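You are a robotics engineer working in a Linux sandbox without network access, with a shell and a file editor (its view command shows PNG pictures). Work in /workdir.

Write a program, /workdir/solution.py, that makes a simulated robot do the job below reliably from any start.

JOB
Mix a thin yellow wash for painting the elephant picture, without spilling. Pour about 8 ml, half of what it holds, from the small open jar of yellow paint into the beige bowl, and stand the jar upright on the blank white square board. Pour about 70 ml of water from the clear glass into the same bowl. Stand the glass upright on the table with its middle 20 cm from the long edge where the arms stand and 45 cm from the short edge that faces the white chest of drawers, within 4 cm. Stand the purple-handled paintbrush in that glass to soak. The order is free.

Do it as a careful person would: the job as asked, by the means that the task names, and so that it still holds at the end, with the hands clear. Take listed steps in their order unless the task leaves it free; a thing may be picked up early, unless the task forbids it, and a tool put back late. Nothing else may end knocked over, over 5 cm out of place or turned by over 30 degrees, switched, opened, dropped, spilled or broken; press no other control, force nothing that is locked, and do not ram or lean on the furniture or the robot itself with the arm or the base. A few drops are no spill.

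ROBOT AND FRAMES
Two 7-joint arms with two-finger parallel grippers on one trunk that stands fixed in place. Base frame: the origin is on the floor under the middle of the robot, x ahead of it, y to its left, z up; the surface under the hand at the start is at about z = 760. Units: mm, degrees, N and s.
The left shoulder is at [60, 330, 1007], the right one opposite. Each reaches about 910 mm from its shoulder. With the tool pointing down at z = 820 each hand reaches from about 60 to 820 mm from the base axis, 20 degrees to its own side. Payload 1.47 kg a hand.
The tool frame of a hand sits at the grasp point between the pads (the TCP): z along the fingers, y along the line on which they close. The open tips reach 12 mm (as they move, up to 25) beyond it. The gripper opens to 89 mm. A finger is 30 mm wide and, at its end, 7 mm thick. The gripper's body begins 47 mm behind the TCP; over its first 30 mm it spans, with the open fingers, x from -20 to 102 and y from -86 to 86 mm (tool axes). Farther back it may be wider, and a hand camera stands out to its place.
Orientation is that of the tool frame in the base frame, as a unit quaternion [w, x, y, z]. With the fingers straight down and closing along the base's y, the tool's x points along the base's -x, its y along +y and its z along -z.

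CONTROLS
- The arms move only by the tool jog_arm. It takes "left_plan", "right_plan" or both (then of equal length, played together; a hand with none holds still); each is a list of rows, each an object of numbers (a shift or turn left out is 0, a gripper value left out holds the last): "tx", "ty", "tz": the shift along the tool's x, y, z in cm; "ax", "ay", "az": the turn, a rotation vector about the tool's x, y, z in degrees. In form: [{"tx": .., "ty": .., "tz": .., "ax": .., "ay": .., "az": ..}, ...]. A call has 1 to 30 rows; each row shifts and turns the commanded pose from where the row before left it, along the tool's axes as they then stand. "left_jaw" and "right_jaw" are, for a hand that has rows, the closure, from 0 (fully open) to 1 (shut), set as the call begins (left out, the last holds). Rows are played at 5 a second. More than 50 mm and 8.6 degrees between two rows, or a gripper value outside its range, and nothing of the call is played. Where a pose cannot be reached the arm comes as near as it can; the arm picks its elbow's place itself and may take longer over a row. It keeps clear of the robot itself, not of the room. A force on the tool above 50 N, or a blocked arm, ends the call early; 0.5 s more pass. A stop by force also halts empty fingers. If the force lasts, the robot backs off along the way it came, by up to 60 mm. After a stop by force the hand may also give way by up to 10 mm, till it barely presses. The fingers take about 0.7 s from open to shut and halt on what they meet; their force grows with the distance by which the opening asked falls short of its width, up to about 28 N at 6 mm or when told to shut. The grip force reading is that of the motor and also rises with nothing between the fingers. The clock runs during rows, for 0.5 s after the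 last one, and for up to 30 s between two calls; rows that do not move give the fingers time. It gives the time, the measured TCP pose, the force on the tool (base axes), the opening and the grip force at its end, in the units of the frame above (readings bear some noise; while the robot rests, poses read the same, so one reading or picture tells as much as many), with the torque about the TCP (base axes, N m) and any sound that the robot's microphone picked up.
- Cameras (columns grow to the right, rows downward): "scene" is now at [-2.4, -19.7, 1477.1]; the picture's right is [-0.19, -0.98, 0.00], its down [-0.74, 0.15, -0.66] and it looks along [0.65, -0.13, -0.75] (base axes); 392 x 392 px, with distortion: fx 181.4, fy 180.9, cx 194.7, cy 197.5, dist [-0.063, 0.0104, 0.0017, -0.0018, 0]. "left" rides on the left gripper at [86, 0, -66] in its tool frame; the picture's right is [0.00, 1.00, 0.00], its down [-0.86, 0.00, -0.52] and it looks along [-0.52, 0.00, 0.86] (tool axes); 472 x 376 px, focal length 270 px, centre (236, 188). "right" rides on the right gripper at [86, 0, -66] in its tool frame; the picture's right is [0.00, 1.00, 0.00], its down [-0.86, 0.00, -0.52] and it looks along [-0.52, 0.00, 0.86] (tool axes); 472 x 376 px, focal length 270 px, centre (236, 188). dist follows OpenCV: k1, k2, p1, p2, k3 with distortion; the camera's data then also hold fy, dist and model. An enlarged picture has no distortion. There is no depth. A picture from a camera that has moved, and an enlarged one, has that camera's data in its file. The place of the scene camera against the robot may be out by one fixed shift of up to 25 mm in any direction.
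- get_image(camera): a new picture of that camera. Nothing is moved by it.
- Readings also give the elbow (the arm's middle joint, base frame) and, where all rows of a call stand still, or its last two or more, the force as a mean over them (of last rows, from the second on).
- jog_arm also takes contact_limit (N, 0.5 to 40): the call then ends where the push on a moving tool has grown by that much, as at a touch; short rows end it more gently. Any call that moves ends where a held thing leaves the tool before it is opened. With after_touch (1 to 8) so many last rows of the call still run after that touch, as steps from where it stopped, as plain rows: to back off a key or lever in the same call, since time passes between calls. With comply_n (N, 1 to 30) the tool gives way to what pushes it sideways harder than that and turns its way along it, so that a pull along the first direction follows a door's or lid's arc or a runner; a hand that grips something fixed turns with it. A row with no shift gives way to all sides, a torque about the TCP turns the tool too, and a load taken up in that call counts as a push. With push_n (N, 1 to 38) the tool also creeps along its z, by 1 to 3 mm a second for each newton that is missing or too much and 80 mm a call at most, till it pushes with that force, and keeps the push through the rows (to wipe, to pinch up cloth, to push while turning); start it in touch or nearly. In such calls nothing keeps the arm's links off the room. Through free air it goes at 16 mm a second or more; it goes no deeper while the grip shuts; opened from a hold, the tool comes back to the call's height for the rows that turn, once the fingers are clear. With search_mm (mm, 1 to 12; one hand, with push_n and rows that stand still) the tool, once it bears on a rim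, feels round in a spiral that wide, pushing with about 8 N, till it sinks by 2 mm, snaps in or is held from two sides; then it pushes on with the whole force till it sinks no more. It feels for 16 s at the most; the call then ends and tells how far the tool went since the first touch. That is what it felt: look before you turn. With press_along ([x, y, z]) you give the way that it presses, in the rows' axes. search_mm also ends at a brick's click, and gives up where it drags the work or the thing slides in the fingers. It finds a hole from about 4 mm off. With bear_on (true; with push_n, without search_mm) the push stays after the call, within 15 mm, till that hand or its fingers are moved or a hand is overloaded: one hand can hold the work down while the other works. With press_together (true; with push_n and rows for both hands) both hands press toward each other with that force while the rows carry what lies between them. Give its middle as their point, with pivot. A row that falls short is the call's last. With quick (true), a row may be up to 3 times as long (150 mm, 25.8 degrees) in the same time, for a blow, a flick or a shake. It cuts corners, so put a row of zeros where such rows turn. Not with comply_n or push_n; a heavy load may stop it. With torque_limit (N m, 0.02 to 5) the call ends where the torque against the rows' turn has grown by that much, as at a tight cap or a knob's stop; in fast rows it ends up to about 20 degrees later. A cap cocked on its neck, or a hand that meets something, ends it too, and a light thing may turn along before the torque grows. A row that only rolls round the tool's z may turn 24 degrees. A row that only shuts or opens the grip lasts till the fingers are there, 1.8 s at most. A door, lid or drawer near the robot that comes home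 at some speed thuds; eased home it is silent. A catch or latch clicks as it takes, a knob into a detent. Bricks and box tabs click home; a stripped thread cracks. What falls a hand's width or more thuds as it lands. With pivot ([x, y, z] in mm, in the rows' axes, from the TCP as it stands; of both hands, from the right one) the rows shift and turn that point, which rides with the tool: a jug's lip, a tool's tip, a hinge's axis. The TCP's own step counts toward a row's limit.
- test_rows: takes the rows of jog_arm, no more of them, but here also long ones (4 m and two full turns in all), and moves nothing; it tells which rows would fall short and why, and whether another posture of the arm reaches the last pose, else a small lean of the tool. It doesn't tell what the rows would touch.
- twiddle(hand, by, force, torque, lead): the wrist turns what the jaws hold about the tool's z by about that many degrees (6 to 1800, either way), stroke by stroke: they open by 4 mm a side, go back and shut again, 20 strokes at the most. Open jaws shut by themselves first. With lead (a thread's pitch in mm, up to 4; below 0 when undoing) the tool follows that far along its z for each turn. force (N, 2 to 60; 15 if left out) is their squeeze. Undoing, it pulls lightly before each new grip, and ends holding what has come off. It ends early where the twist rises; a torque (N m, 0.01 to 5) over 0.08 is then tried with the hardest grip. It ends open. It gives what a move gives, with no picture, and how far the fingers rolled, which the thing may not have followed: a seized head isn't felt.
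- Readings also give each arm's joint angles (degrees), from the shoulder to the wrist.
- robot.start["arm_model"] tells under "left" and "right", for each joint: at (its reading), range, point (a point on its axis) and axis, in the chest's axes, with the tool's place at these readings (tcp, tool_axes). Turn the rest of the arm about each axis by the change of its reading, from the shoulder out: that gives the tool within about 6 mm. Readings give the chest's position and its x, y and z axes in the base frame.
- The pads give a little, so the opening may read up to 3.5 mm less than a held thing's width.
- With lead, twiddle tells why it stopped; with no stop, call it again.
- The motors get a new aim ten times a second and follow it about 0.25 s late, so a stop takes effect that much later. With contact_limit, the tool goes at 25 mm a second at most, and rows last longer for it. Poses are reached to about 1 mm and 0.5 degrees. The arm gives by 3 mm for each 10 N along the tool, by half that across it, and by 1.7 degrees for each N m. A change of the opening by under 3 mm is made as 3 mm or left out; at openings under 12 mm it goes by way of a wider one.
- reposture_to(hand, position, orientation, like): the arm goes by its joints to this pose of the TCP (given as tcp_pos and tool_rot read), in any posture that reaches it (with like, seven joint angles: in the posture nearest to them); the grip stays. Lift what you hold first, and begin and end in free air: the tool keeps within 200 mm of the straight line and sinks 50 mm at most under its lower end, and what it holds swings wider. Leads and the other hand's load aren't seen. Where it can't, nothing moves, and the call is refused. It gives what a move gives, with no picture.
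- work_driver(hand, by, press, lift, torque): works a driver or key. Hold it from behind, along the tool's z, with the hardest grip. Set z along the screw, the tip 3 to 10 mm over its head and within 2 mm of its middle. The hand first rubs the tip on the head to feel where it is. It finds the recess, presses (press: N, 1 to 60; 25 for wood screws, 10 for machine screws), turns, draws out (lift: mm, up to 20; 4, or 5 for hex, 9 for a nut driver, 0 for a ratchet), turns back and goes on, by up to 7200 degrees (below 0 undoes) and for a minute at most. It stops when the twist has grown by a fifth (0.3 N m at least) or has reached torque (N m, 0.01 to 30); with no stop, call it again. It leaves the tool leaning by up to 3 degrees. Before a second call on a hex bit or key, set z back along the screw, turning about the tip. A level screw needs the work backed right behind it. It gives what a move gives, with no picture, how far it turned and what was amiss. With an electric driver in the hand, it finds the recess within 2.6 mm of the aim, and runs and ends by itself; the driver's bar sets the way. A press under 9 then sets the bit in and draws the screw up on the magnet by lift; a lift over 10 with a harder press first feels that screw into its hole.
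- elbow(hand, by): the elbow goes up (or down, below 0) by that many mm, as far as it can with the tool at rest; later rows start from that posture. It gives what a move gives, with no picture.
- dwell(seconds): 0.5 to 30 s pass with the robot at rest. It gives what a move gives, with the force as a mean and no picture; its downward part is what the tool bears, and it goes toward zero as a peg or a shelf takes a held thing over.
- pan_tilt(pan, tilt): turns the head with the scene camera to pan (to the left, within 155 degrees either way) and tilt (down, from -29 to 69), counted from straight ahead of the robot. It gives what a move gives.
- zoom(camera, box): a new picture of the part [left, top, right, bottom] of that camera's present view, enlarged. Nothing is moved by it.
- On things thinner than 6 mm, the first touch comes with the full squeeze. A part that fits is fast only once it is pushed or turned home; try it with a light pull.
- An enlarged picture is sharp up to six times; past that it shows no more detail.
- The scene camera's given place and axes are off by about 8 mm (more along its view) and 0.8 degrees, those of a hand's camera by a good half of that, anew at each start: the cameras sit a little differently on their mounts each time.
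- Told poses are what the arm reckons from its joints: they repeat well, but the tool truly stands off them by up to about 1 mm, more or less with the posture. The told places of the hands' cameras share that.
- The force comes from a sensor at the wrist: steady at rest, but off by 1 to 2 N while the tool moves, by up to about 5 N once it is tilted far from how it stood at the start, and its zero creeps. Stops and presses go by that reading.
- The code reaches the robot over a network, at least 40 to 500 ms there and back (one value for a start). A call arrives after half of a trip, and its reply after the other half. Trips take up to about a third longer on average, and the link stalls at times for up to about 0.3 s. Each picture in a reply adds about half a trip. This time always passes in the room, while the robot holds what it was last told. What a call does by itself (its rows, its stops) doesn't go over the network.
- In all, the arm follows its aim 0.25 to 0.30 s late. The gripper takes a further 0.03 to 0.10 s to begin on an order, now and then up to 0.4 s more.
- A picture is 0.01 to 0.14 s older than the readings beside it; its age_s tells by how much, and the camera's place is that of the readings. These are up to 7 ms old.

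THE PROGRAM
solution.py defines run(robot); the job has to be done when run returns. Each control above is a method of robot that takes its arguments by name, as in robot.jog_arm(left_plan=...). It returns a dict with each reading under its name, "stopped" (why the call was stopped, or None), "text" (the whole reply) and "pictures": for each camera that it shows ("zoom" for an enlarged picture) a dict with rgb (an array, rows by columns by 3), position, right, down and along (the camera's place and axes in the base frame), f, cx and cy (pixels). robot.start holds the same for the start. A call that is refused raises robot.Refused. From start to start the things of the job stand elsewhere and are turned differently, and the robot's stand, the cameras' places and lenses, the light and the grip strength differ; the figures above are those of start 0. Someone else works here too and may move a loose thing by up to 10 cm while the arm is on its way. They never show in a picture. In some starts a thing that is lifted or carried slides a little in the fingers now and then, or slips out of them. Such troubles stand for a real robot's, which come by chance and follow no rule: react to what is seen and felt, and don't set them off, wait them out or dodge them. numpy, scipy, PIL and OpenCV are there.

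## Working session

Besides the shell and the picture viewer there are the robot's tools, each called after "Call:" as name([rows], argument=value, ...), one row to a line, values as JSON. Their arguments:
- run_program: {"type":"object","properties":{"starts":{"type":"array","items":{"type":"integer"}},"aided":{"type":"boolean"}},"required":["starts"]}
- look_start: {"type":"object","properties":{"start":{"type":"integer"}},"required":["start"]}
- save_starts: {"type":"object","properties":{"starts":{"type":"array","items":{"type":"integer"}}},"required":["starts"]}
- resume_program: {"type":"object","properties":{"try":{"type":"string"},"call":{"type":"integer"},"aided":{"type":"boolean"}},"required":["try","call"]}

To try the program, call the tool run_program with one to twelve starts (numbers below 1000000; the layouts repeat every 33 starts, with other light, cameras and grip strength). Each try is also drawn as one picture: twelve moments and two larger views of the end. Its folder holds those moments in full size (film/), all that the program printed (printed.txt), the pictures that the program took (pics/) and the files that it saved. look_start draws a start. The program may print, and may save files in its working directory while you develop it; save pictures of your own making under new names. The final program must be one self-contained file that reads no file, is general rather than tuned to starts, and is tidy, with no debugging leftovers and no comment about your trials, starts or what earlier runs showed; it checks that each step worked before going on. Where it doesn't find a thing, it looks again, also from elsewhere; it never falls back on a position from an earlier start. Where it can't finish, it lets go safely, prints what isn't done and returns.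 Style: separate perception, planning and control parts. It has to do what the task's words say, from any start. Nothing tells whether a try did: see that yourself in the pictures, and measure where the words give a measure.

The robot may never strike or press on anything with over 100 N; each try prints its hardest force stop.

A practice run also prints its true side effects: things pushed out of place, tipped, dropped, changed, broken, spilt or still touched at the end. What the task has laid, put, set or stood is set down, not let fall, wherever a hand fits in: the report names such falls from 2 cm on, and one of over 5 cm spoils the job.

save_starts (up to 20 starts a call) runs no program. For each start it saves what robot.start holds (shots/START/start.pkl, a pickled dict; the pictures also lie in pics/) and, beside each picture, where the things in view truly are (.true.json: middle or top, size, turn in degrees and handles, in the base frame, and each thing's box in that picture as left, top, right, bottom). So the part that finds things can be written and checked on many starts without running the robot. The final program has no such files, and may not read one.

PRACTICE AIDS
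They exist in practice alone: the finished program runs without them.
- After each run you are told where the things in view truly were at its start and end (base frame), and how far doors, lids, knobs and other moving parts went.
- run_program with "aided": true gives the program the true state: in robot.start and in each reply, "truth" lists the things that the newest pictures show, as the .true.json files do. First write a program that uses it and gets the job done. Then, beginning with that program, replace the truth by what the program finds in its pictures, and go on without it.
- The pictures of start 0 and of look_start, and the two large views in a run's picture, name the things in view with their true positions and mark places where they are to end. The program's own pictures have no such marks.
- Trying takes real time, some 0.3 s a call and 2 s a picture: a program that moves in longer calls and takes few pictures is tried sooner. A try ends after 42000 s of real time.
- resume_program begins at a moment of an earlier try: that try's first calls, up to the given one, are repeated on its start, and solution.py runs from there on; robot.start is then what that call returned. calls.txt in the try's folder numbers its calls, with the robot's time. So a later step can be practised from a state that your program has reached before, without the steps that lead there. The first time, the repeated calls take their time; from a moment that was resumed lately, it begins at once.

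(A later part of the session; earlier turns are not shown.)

```bash
cd /workdir
grep -vE "measure_jar|measure_glass|reaches|locate|survey" runs/024_start49/log.txt | cut -c1-175 | sed -n '1,200p' | awk 'NR<=24 || NR>=50' | head -75
```

```text
[  97.4 c61 p30] find_table_corner ((Picture, Picture, Picture, Picture, Picture), (450.00, -450.00)) -> [ 210.2 -650.3  760. ]z[0.0, -0.0, 1.0] 
[ 108.7 c63 p31] measure (right, glass, [ 750.5 -183.   845. ], 45.00) -> [ 753.5 -182.2  845.8]z[0.0, 0.0, 1.0]  | true [754.0, -182.0, 803.0] tilt 0
[ 108.7 c63 p31] paint_is_done () -> False 
[ 118.6 c67 p32] measure (left, jar, [519.5 161.6 798. ], 45.00) -> [522.4 163.2 798. ]z[0.0, 0.0, 1.0]  | true [520.0, 163.0, 779.0] tilt 0
[ 132.3 c69 p32] choose (jar, function, 8.50) -> (left, Plan(cost 4.7 yaws [-80, -111, -91] pitch 30 q6 37))  | true [520.0, 163.0, 779.0] tilt 0
[ 138.7 c72 p33] measure (left, jar, [522.4 163.2 798. ], 20.00) -> [521.  162.1 798. ]z[0.0, 0.0, 1.0]  | true [520.0, 163.0, 779.0] tilt 0
[ 150.5 c76 p33] pick_up (jar, True) -> (left, True)  | true [521.0, 163.0, 814.0] tilt 0
[ 150.5 c77 p33] way_on (left, partial, partial) -> Plan(cost 4.9 yaws [-111, -71] pitch 30 q6 36)  w 31.6 hold [-8.  0. -6.]z[0.87, 0.0, -0.5]
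[ 156.6 c80 p34] check_hold (left, jar) -> None  | true [341.0, 163.0, 846.0] tilt 0
[ 156.6 c81 p35] measure (left, bowl, [295.5  43.  801. ], 125.00) -> [296.   43.5 801. ]z[0.0, 0.0, 1.0]  | true [295.0, 43.0, 781.0] tilt 0
[ 156.6 c81 p35] look_ahead (left, bowl) -> True  | true [295.0, 43.0, 781.0] tilt 0
[ 165.8 c84 p36] bring_to_bowl (left, jar) -> Pour  | true [302.0, 60.0, 827.0] tilt 45
[ 177.5 c88 p37] measure_paint (Picture, [296.   43.5 801. ]) -> 2.37 
[ 192.1 c92 p38] measure_paint (Picture, [296.   43.5 801. ]) -> 8.12 
[ 198.3 c93 p38] pour_paint (left) -> None  w 31.6 hold [-8.  0. -6.]z[0.87, 0.0, -0.5]
[ 198.3 c94 p38] way_on (left, partial) -> Plan(cost 0.9 yaws [-70] pitch 30 q6 70)  w 31.6 hold [-8.  0. -6.]z[0.87, 0.0, -0.5]
[ 205.5 c97 p39] measure (left, board, [415.5 320.5 765. ], 125.00) -> None  | true [417.0, 319.0, 762.0] tilt 0
[ 209.3 c99 p40] measure (left, board, [415.5 320.5 765. ], 125.00) -> None  | true [417.0, 319.0, 762.0] tilt 0
[ 209.3 c99 p40] look_ahead (left, board) RAISED Trouble('the board is no longer where it was')
[ 209.3 c99 p40] set_down (left, jar) RAISED Trouble('the board is no longer where it was')
[ 228.7 c104 p40]   STOP jog_arm  as was asked; the commanded pose now lies on the row's line, as far along as the tool got
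[ 230.3 c105 p40]   STOP jog_arm  as was asked; the commanded pose now lies on the row's line, as far along as the tool got
[ 242.1 c109 p40] make_safe (Trouble) -> None 
[ 344.1 c173 p68] measure (right, glass, [ 750.5 -184.5  845. ], 45.00) -> [ 753.5 -182.1  845.7]z[0.0, 0.0, 1.0]  | true [754.0, -182.0, 803.0] tilt 0
[ 581.0 c292 p108] measure (right, board, [416. 321. 765.], 125.00) -> None  | true [417.0, 319.0, 762.0] tilt 0
[ 581.0 c292 p108] look_ahead (right, board) RAISED Trouble('the board is no longer where it was')
[ 581.0 c292 p108] set_down (right, jar) RAISED Trouble('the board is no longer where it was')
[ 596.6 c297 p108]   STOP jog_arm  as was asked; the commanded pose now lies on the row's line, as far along as the tool got
[ 598.3 c298 p108]   STOP jog_arm  as was asked; the commanded pose now lies on the row's line, as far along as the tool got
[ 610.5 c302 p108] make_safe (Trouble) -> None 
[ 706.3 c364 p136] measure (right, glass, [ 750.5 -184.5  845. ], 45.00) -> [ 753.9 -182.1  845.5]z[0.0, 0.0, 1.0]  | true [754.0, -182.0, 803.0] tilt 0
[ 716.0 c368 p137] measure (left, jar, [522.7 162.4 798. ], 45.00) -> [526.2 160.3 798. ]z[0.0, 0.0, 1.0]  | true [523.0, 163.0, 779.0] tilt 0
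[ 719.2 c370 p138] measure (left, board, [415.5 320.5 765. ], 120.00) -> [416. 321. 765.]z[0.0, 0.0, 1.0]  | true [417.0, 319.0, 762.0] tilt 0
[ 719.2 c370 p138] paint_is_done () -> False 
[ 723.1 c372 p139] measure (left, jar, [526.2 160.3 798. ], 45.00) -> [526.3 160.6 798. ]z[0.0, 0.0, 1.0]  | true [523.0, 163.0, 779.0] tilt 0
[ 736.9 c376 p139] choose (jar, function) -> (right, Plan(cost 0.3 yaws [106, 126] pitch 30 q6 57))  | true [523.0, 163.0, 779.0] tilt 0
[ 743.4 c379 p140] measure (right, jar, [526.3 160.6 798. ], 20.00) -> [523.4 163.8 798. ]z[0.0, 0.0, 1.0]  | true [523.0, 163.0, 779.0] tilt 0
[ 755.1 c383 p140] pick_up (jar, False) -> (right, False)  | true [522.0, 164.0, 814.0] tilt 1
[ 755.1 c384 p140] way_on (right, partial) -> Plan(cost 0.2 yaws [127] pitch 30 q6 57)  w 30.8 hold [-8.  0. -6.]z[0.87, 0.0, -0.5]
[ 761.2 c388 p141] measure (right, board, [416. 321. 765.], 125.00) -> [421.5 316.5 765. ]z[0.0, 0.0, 1.0]  | true [417.0, 319.0, 762.0] tilt 0
[ 761.2 c388 p141] look_ahead (right, board) -> True  | true [417.0, 319.0, 762.0] tilt 0
[ 773.0 c391 p141]   STOP jog_arm  as was asked; the commanded pose now lies on the row's line, as far along as the tool got
[ 779.2 c393 p141] set_down (right, jar) -> None  | true [415.0, 321.0, 784.0] tilt 0
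[ 794.2 c399 p142] measure (left, jar, [416. 321. 803.], 45.00) -> [417.1 322.3 803. ]z[0.0, 0.0, 1.0]  | true [415.0, 321.0, 784.0] tilt 0
[ 797.9 c402 p143] measure (left, board, [421.5 316.5 765. ], 120.00) -> [417.  319.5 765. ]z[0.0, 0.0, 1.0]  | true [417.0, 319.0, 762.0] tilt 0
[ 797.9 c402 p143] paint_is_done () -> True 
[ 797.9 c402 p143] water_is_done () -> False 
[ 808.0 c406 p144] measure (right, glass, [ 753.9 -182.1  845.5], 45.00) -> [ 753.6 -182.2  845.7]z[0.0, 0.0, 1.0]  | true [754.0, -182.0, 803.0] tilt 0
[ 817.9 c408 p144] choose (glass, function, 8.50) -> (right, Plan(cost 3.1 yaws [72, 138, 118] pitch 30 q6 48))  | true [754.0, -182.0, 803.0] tilt 0
[ 821.0 c410 p145] measure (right, glass, [ 753.6 -182.2  845.7], 20.00) -> [ 754.7 -181.8  845.6]z[0.0, 0.0, 1.0]  | true [754.0, -182.0, 803.0] tilt 0
[ 834.9 c414 p145] pick_up (glass, True) -> (right, True)  | true [755.0, -180.0, 838.0] tilt 1
[ 834.9 c415 p145] way_on (right, partial, partial) -> Plan(cost 2.8 yaws [138, 118] pitch 30 q6 48)  w 67.6 hold [-11.    0.  -37.6]z[0.87, 0.0, -0.5]
[ 843.6 c418 p146] check_hold (right, glass) -> None  | true [410.0, -61.0, 847.0] tilt 10
[ 843.6 c419 p147] measure (right, bowl, [295.5  43.  801. ], 125.00) -> [296.  42. 801.]z[0.0, 0.0, 1.0]  | true [295.0, 43.0, 781.0] tilt 0
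[ 843.6 c419 p147] look_ahead (right, bowl) -> True  | true [295.0, 43.0, 781.0] tilt 0
[ 850.8 c421 p148] bring_to_bowl (right, glass) -> Pour  | true [344.0, -3.0, 848.0] tilt 48
[ 850.8 c421 p148] tilt_that_leaves (59.92) -> 61.52 
[ 850.8 c421 p148] tilt_that_leaves (129.92) -> 43.94 
[ 866.5 c426 p149] check_hold (right, glass) -> None  | true [412.0, -64.0, 850.0] tilt 15
[ 866.5 c426 p149] pour_water (right) -> None  w 68.8 hold [-11.    0.  -37.6]z[0.87, 0.0, -0.5]
[ 866.5 c427 p149] way_on (right, partial) -> Plan(cost 0.3 yaws [118] pitch 30 q6 80)  w 68.8 hold [-11.    0.  -37.6]z[0.87, 0.0, -0.5]
[ 874.2 c430 p150] check_hold (right, glass) -> None  | true [467.0, -310.0, 849.0] tilt 13
[ 883.8 c433 p150]   STOP jog_arm  as was asked; the commanded pose now lies on the row's line, as far along as the tool got
[ 885.5 c434 p150]   STOP jog_arm  as was asked; the commanded pose now lies on the row's line, as far along as the tool got
[ 891.7 c436 p150] set_down (right, glass) -> None  | true [417.0, -214.0, 803.0] tilt 0
[ 897.2 c440 p151] measure (right, glass, [ 411.1 -200.7  845. ], 45.00) -> [ 417.1 -214.9  848.2]z[0.0, 0.0, 1.0]  | true [417.0, -214.0, 803.0] tilt 0
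[ 897.2 c440 p151] water_is_done () -> True 
[ 897.2 c440 p151] brush_is_done () -> False 
[ 906.1 c444 p152] free_grips (Picture, [460.6  -4.3 763. ]z[-0.19, 0.98, 0.0]) -> (135.00, 145.00, 125.00, 155.00, 115.00) 
[ 906.1 c444 p152] measure (left, brush, [437.8 110.7 764. ], 45.00) -> [460.6  -4.3 763. ]z[-0.19, 0.98, 0.0]  | true [440.0, 91.0, 763.0] tilt 0
[ 909.6 c446 p152] choose (brush, function) -> (left, Plan(cost 0.1 yaws [0] pitch 90 q6 31))  | true [440.0, 91.0, 763.0] tilt 0
[ 916.5 c449 p153] free_grips (Picture, [459.3  -0.4 763. ]z[-0.19, 0.98, 0.0]) -> (145.00, 155.00, 135.00, 125.00, 115.00) 
[ 916.5 c449 p153] measure (left, brush, [439.4 107.7 763. ], 30.00) -> [459.3  -0.4 763. ]z[-0.19, 0.98, 0.0]  | true [440.0, 91.0, 763.0] tilt 0
[ 924.7 c452 p153]   STOP jog_arm  as was asked; the commanded pose now lies on the row's line, as far along as the tool got
[ 931.6 c455 p153] pick_up_brush () -> left 
```

```bash
cd /workdir && ls && wc -l dev/src/*.py
```

```text
dev
pics
runs
shots
solution.py
start0
  125 dev/src/a_head.py
  140 dev/src/b_camera.py
  237 dev/src/c_find.py
  138 dev/src/d_fit.py
  170 dev/src/e_kin.py
  259 dev/src/f_plan.py
  191 dev/src/g_hand.py
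  159 dev/src/h_scout.py
  345 dev/src/i_job.py
   93 dev/src/z_dev.py
 1857 total
```

```bash
cd /workdir && cat dev/src/i_job.py
```

```text
# ----------------------------------------------------------------------------------------
# Control: the job
# ----------------------------------------------------------------------------------------

PAINT_SLACK, WATER_SLACK, GLASS_SLACK, JAR_SLACK = 1.0, 10.0, 33.0, 55.0
PAINT_PER_DEGREE, PAINT_STEPS = 0.19, (6.0, 25.0)
FLOW_LAG = 3.0
AWKWARD = 8.5
TRIES = 4


class Job:
    """The job's steps, each checked before the next."""

    def __init__(self, robot):
        self.hands = [Hand(robot, side) for side in SIDES]
        self.room = Room()
        self.scout = Scout(self.hands, self.room)
        self.paint, self.paint_tilt = 0.0, 57.0
        self.water, self.first_water = 0.0, None
        self.brush_was_moved = False

    # Picking up, carrying and setting down

    def way_on(self, hand, *stages):
        """The best plan from here on with what the hand holds."""
        start = Plan(hand.tool, hand.load.hold, hand.joints[None])
        for plan in self.scout.planner(hand, (hand.load.name,)).search([start], *stages)[:8]:
            if hand.reaches(plan.route()):
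                return plan
        raise Trouble(f"there is no way on with the {hand.load.name}")

    def stands(self, vessel):
        """Places for the vessel's foot at the end, the best first."""
        middle = self.scout.place("board") if vessel is JAR else self.scout.glass_goal()
        return [middle, *circle(middle, UP, 35.0 if vessel is JAR else 22.0, 6)]

    def choose(self, name, make_plans, limit=math.inf):
        """The hand with the best plan for picking up a thing, brought to where that plan begins; or None."""
        options = [(hand, plan) for hand in self.hands
                   for plan in make_plans(self.scout.planner(hand, (name,))) if plan.cost < limit]
        for hand, plan in sorted(options, key=lambda option: option[1].cost)[:8]:
            self.scout.other(hand).park()
            hand.travel(raised_to(plan.legs[0].carry[0], TRANSIT), plan.track[0])
            if hand.reaches(plan.route()):
                return hand, plan
        return None

    def choose_grasp(self, vessel, frame, to_pour):
        """A grasp to pour with or, where that is awkward, one that only brings the vessel to its place for a new grasp."""
        stands = self.stands(vessel)
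        pours = partial(Planner.pours, vessel=vessel, bowl=self.scout.place("bowl"))
        set_downs = partial(Planner.set_downs, vessel=vessel, places=stands)
        at_place = apart(frame[:3, 3], stands[0]) < 40.0
        choice = None
        if to_pour:
            choice = self.choose(vessel.name, lambda planner: planner.grasp_vessel(vessel, frame, pours, set_downs),
                                 math.inf if at_place else AWKWARD)
        if choice is None and not (to_pour and at_place):
            choice = self.choose(vessel.name, lambda planner: planner.grasp_vessel(vessel, frame, set_downs))
        if choice is None:
            raise Trouble(f"no arm has a way to handle the {vessel.name}")
        return choice

    def pick_up(self, vessel, to_pour):
        """Gives the hand that holds the vessel, and whether it can pour with that grasp."""
        for _ in range(TRIES):
            frame = self.scout.locate(vessel.name)
            hand, plan = self.choose_grasp(vessel, frame, to_pour)
            hand.jaws(vessel.opening)
            hand.glide(*plan.legs[0].carry)
            seen = self.scout.measure(hand, vessel.name, frame[:3, 3], 20.0)
            if seen is None or apart(seen[:3, 3], frame[:3, 3]) > 10.0:
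                continue
            hover, grasp, lifted = (moved(tool, seen[:3, 3] - frame[:3, 3])
                                    for tool in plan.legs[0].carry + plan.legs[0].poses)
            hand.glide(hover)
            if not hand.feel(grasp, 25.0, 0.0):
                hand.jaws(0.0)
                if vessel.widths[0] < hand.opening < vessel.widths[1]:
                    hand.load = Load(vessel.name, plan.hold, hand.tool, vessel.opening)
                    hand.glide(lifted, speed=35.0, turn_rate=12.0)
                    return hand, len(plan.legs) == 3
                hand.jaws(vessel.opening)
            hand.glide(hover, speed=40.0)
        raise Trouble(f"the {vessel.name} could not be grasped")

    def check_hold(self, hand, vessel):
        """Measures how the vessel sits in the fingers, and the water in it if it is the glass."""
        expected = hand.tool @ np.linalg.inv(hand.load.hold)
        if vessel is JAR:
            mouth = measure_jar(hand.close_up(expected[:3, 3], 35.0), expected[:3, 3], 20.0)
            found = None if mouth is None else pose(mouth, expected[:3, :3])
        else:
            found, level = measure_glass(hand.picture(), expected, (4.0, 4.0, 6.0), 0.12) or (None, None)
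            self.room.water = self.room.water if found is None else water_at_level(level)
        if found is None:
            return
        change = np.linalg.inv(expected) @ found
        tilt = math.degrees(math.atan2(change[0, 2], change[2, 2]))
        if math.hypot(change[0, 3], change[2, 3]) > (8.0 if vessel is JAR else 4.0) or abs(tilt) > 3.5:
            change = tilted(change[:3, 3] * (1.0, 0.0, 1.0), 0.0, tilt if abs(tilt) > 2.0 else 0.0)
            hand.load.hold = np.linalg.inv(change) @ hand.load.hold

    def look_ahead(self, hand, name):
        """Finds the bowl or the board from a loaded hand; tells whether it has stayed where it was."""
        last, start = self.room.places[name], hand.tool
        for rise in (0.0, 90.0):
            hand.glide(moved(start, rise * UP))
            seen = self.scout.measure(hand, name, last, 125.0)
            if seen is not None:
                hand.glide(start)
                self.room.places[name] = seen[:3, 3]
                return apart(seen[:3, 3], last) < 20.0
        raise Trouble(f"the {name} is no longer where it was")

    def set_down(self, hand, vessel):
        for _ in range(TRIES):
            plan = self.way_on(hand, partial(Planner.set_downs, vessel=vessel, places=self.stands(vessel)))
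            hand.follow(plan.legs[0].carry)
            if vessel is GLASS:
                self.check_hold(hand, vessel)
            if vessel is GLASS or self.look_ahead(hand, "board"):
                frame = plan.legs[0].poses[1] @ np.linalg.inv(plan.hold)
                tool = frame @ hand.load.hold
                hand.glide(moved(tool, 60.0 * UP), speed=80.0)
                if not hand.lower_onto(tool):
                    raise Trouble(f"the {vessel.name} met no support")
                self.room.places[vessel.name] = frame[:3, 3]
                hand.release()
                hand.glide(moved(hand.tool, 80.0 * UP), speed=50.0)
                return
        raise Trouble(f"the place for the {vessel.name} did not stay put")

    # Pouring

    def bring_to_bowl(self, hand, vessel):
        """Leaves the vessel over the bowl, tipped short of pouring, and gives the way to tip it on."""
        for _ in range(TRIES):
            leg = self.way_on(hand, partial(Planner.pours, vessel=vessel, bowl=self.room.places["bowl"]),
                              partial(Planner.set_downs, vessel=vessel, places=self.stands(vessel))).legs[0]
            hand.follow(leg.carry)
            self.check_hold(hand, vessel)
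            if self.look_ahead(hand, "bowl"):
                bowl = self.room.places["bowl"]
                pour = Pour(vessel, hand.load.hold, bowl, leg.yaw, self.scout.planner(hand, (vessel.name,)).near)
                hand.glide(pour.approach, *pour.sweep(0.0, vessel.safe_tilt), speed=80.0, turn_rate=20.0)
                if find_bowl([hand.picture()], bowl, 8.0) is not None:
                    return pour
                hand.glide(*pour.sweep(vessel.safe_tilt, 0.0), pour.approach, speed=80.0, turn_rate=20.0)
        raise Trouble("the bowl did not stay under the lip")

    def needs_paint(self):
        return self.paint < PAINT_WANTED - PAINT_SLACK and self.paint_tilt < JAR.last_tilt

    def pour_paint(self, hand):
        """Tips the jar further step by step, since thick paint flows by the tilt, and measures the pool after each."""
        pour, bowl = self.bring_to_bowl(hand, JAR), self.room.places["bowl"]
        while self.needs_paint():
            step = np.clip((PAINT_WANTED - self.paint) / PAINT_PER_DEGREE, *PAINT_STEPS)
            self.paint_tilt = min(JAR.last_tilt, self.paint_tilt + step)
            hand.glide(*pour.sweep(JAR.safe_tilt, self.paint_tilt), turn_rate=25.0)
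            hand.wait(3.5)
            back = pour.sweep(self.paint_tilt, JAR.safe_tilt)
            hand.glide(*back, moved(back[-1], -25.0 * heading(pour.yaw)), turn_rate=35.0)
            picture = hand.picture()
            if find_bowl([picture], bowl, 8.0) is None:
                raise Trouble("the bowl is no longer under the lip")
            self.paint = measure_paint(picture, bowl)
        hand.glide(*pour.sweep(JAR.safe_tilt, 0.0), pour.approach)

    def needs_water(self):
        return self.water < WATER_WANTED - WATER_SLACK

    def pour_water(self, hand):
        """Pours in one flowing move, since a trickle would run down the glass, and measures what has gone."""
        lag = FLOW_LAG
        for _ in range(TRIES):
            pour = self.bring_to_bowl(hand, GLASS)
            self.first_water = self.first_water or self.room.water
            tilt = min(GLASS.last_tilt, tilt_that_leaves(self.first_water - WATER_WANTED) + lag)
            start = max(GLASS.safe_tilt, min(tilt, tilt_that_leaves(self.room.water)) - 8.0)
            hand.glide(*pour.sweep(GLASS.safe_tilt, start), turn_rate=15.0)
            rising = np.linspace(start, tilt, math.ceil((tilt - start) / 3.0) + 1)[1:]
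            hand.play(pour.poses([*rising, *[tilt] * 5, *np.linspace(tilt, GLASS.safe_tilt, 8)[1:]]))
            self.room.water = min(self.room.water, water_at_tilt(tilt - lag))
            self.water = self.first_water - self.room.water
            hand.glide(*pour.sweep(GLASS.safe_tilt, 0.0), pour.approach, speed=80.0, turn_rate=20.0)
            hand.wait(1.0)
            self.check_hold(hand, GLASS)
            self.water = self.first_water - self.room.water
            if not self.needs_water() or tilt == GLASS.last_tilt:
                return
            lag = tilt - tilt_that_leaves(self.room.water)

    # The brush

    def pick_up_brush(self):
        glass, misses = self.scout.place("glass"), 0
        for _ in range(TRIES):
            brush = self.scout.locate("brush")
            self.room.forget(apply(brush, np.outer(np.arange(0.0, BRUSH_LENGTH, 5.0), UP)), 12.0, TABLE + 30.0)
            grips = self.room.brush_grips[misses:misses + 2]
            choice = self.choose("brush", lambda planner: planner.grasp_brush(brush, grips, glass))
            if choice is None:
                raise Trouble("no arm has a way to handle the brush")
            hand, plan = choice
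            hand.jaws(BRUSH_OPENING)
            hand.glide(*plan.legs[0].carry)
            seen = self.scout.measure(hand, "brush", self.room.places["brush"], 30.0)
            if seen is None or np.any(np.greater(gap(seen @ plan.hold, plan.legs[0].poses[0]), (12.0, 8.0))):
                continue
            grasp = seen @ plan.hold
            hand.glide(moved(grasp, 45.0 * UP))
            hand.lower_onto(grasp)
            hand.glide(moved(hand.tool, 1.2 * UP))
            hand.jaws(0.0)
            if 2.5 < hand.opening < 9.5:
                hand.load = Load("brush", plan.hold, hand.tool, 30.0)
                self.brush_was_moved = True
                hand.glide(moved(grasp, 45.0 * UP), speed=40.0)
                return hand
            hand.jaws(BRUSH_OPENING)
            misses += 1
        raise Trouble("the brush could not be grasped")

    def stand_brush(self, hand):
        """Lowers the brush into the glass, while the other hand's camera watches from the side."""
        watcher, glass = self.scout.other(hand), self.room.places["glass"]
        for plan in self.scout.planner(hand).insertions(glass, hand.load.hold):
            view = self.scout.planner(watcher, (), plan.track).watch(glass + 60.0 * UP, plan.legs[0].yaw)
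            if view:
                break
        else:
            raise Trouble("there is no place from which to watch the brush")
        hand.glide(raised_to(hand.tool, TRANSIT))
        hand.swing(plan.legs[0].carry[0], plan.track[0])
        hand.follow(plan.legs[0].carry)
        watcher.travel(*view)
        picture = watcher.close_up(glass + 85.0 * UP, 135.0)
        brush = measure_held_brush(picture, hand.tool @ np.linalg.inv(hand.load.hold))
        if brush is None:
            raise Trouble("the brush is not to be seen in the fingers")
        if not any(apart(place, glass) < 12.0 for place in find_glasses([picture], glass, 30.0)):
            raise Trouble("the glass is no longer where it was")
        hand.load.hold = np.linalg.inv(brush) @ hand.tool
        over, mouth, floor, away = insertion_poses(glass, plan.legs[0].yaw, hand.load.hold)
        hand.glide(over)
        hand.glide(mouth, speed=40.0)
        if hand.feel(floor, 25.0, 15.0) and gap(hand.tool, floor)[0] > 25.0:
            raise Trouble("the brush did not go down into the glass")
        hand.release()
        hand.glide(away, speed=50.0)
        watcher.park()

    # The three steps, and how each is seen to be done

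    def do_paint(self):
        hand, pours = self.pick_up(JAR, self.needs_paint())
        if pours:
            self.pour_paint(hand)
        self.set_down(hand, JAR)

    def paint_is_done(self):
        if self.needs_paint():
            return False
        jar = self.scout.locate("jar")[:3, 3]
        return apart(jar, self.scout.locate("board")[:3, 3]) < JAR_SLACK

    def do_water(self):
        hand, pours = self.pick_up(GLASS, self.needs_water())
        if pours:
            self.pour_water(hand)
        self.set_down(hand, GLASS)

    def water_is_done(self):
        if self.needs_water():
            return False
        glass = self.scout.locate("glass")
        return apart(glass[:3, 3], self.scout.glass_goal()) < GLASS_SLACK and lean(glass[:3, 2]) < 8.0

    def do_brush(self):
        self.stand_brush(self.pick_up_brush())

    def brush_is_done(self):
        if not self.brush_was_moved:
            return False
        glass = self.scout.locate("glass")[:3, 3]
        self.room.brush_yaw = measure_standing_brush(self.scout.hover(glass, 360.0).close_up(glass, 130.0), glass)
        return self.room.brush_yaw is not None

    def make_safe(self, trouble):
        """After a mishap: puts down what is held, opens the fingers and takes the hands away."""
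        print(f"Mishap: {trouble}.")
        for hand in sorted(self.hands, key=lambda hand: hand.load is not None):
            if hand.load:
                with suppress(Trouble):
                    if not isinstance(trouble, Slipped):
                        hand.take_back()
                with suppress(Trouble):
                    hand.let_go()
            with suppress(Trouble):
                hand.park()

    def run(self):
        """Works until every step is seen to be done or has had its tries; gives what is left undone."""
        steps = {"paint in the bowl, jar on the board": (self.paint_is_done, self.do_paint),
                 "water in the bowl, glass at its place": (self.water_is_done, self.do_water),
                 "brush in the glass": (self.brush_is_done, self.do_brush)}
        names, tries = list(steps), dict.fromkeys(steps, 0)
        pending, undone, stale = list(names), set(names), True
        while pending:
            name = pending[0]
            is_done, do = steps[name]
            try:
                if stale:
                    self.scout.survey()
                    stale = False
                undone.add(name)
                if is_done():
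                    undone.remove(name)
                elif tries[name] < TRIES:
                    pending = [name, *names[names.index(name) + 1:], *names[:names.index(name)]]
                    do()
                    tries[name] += 1
                    continue
            except Trouble as trouble:
                self.make_safe(trouble)
                stale = not isinstance(trouble, Slipped)
                tries[name] += 1
                if tries[name] < TRIES:
                    continue
            pending.pop(0)
        for hand in self.hands:
            with suppress(Trouble):
                hand.park()
        return [name for name in names if name in undone]


def run(robot):
    job = Job(robot)
    undone = job.run()
    print(f"Poured about {job.paint:.1f} ml of paint and {job.water:.0f} ml of water.")
    print("Not done: " + "; ".join(undone) + "." if undone else "All steps are seen to be done.")
```

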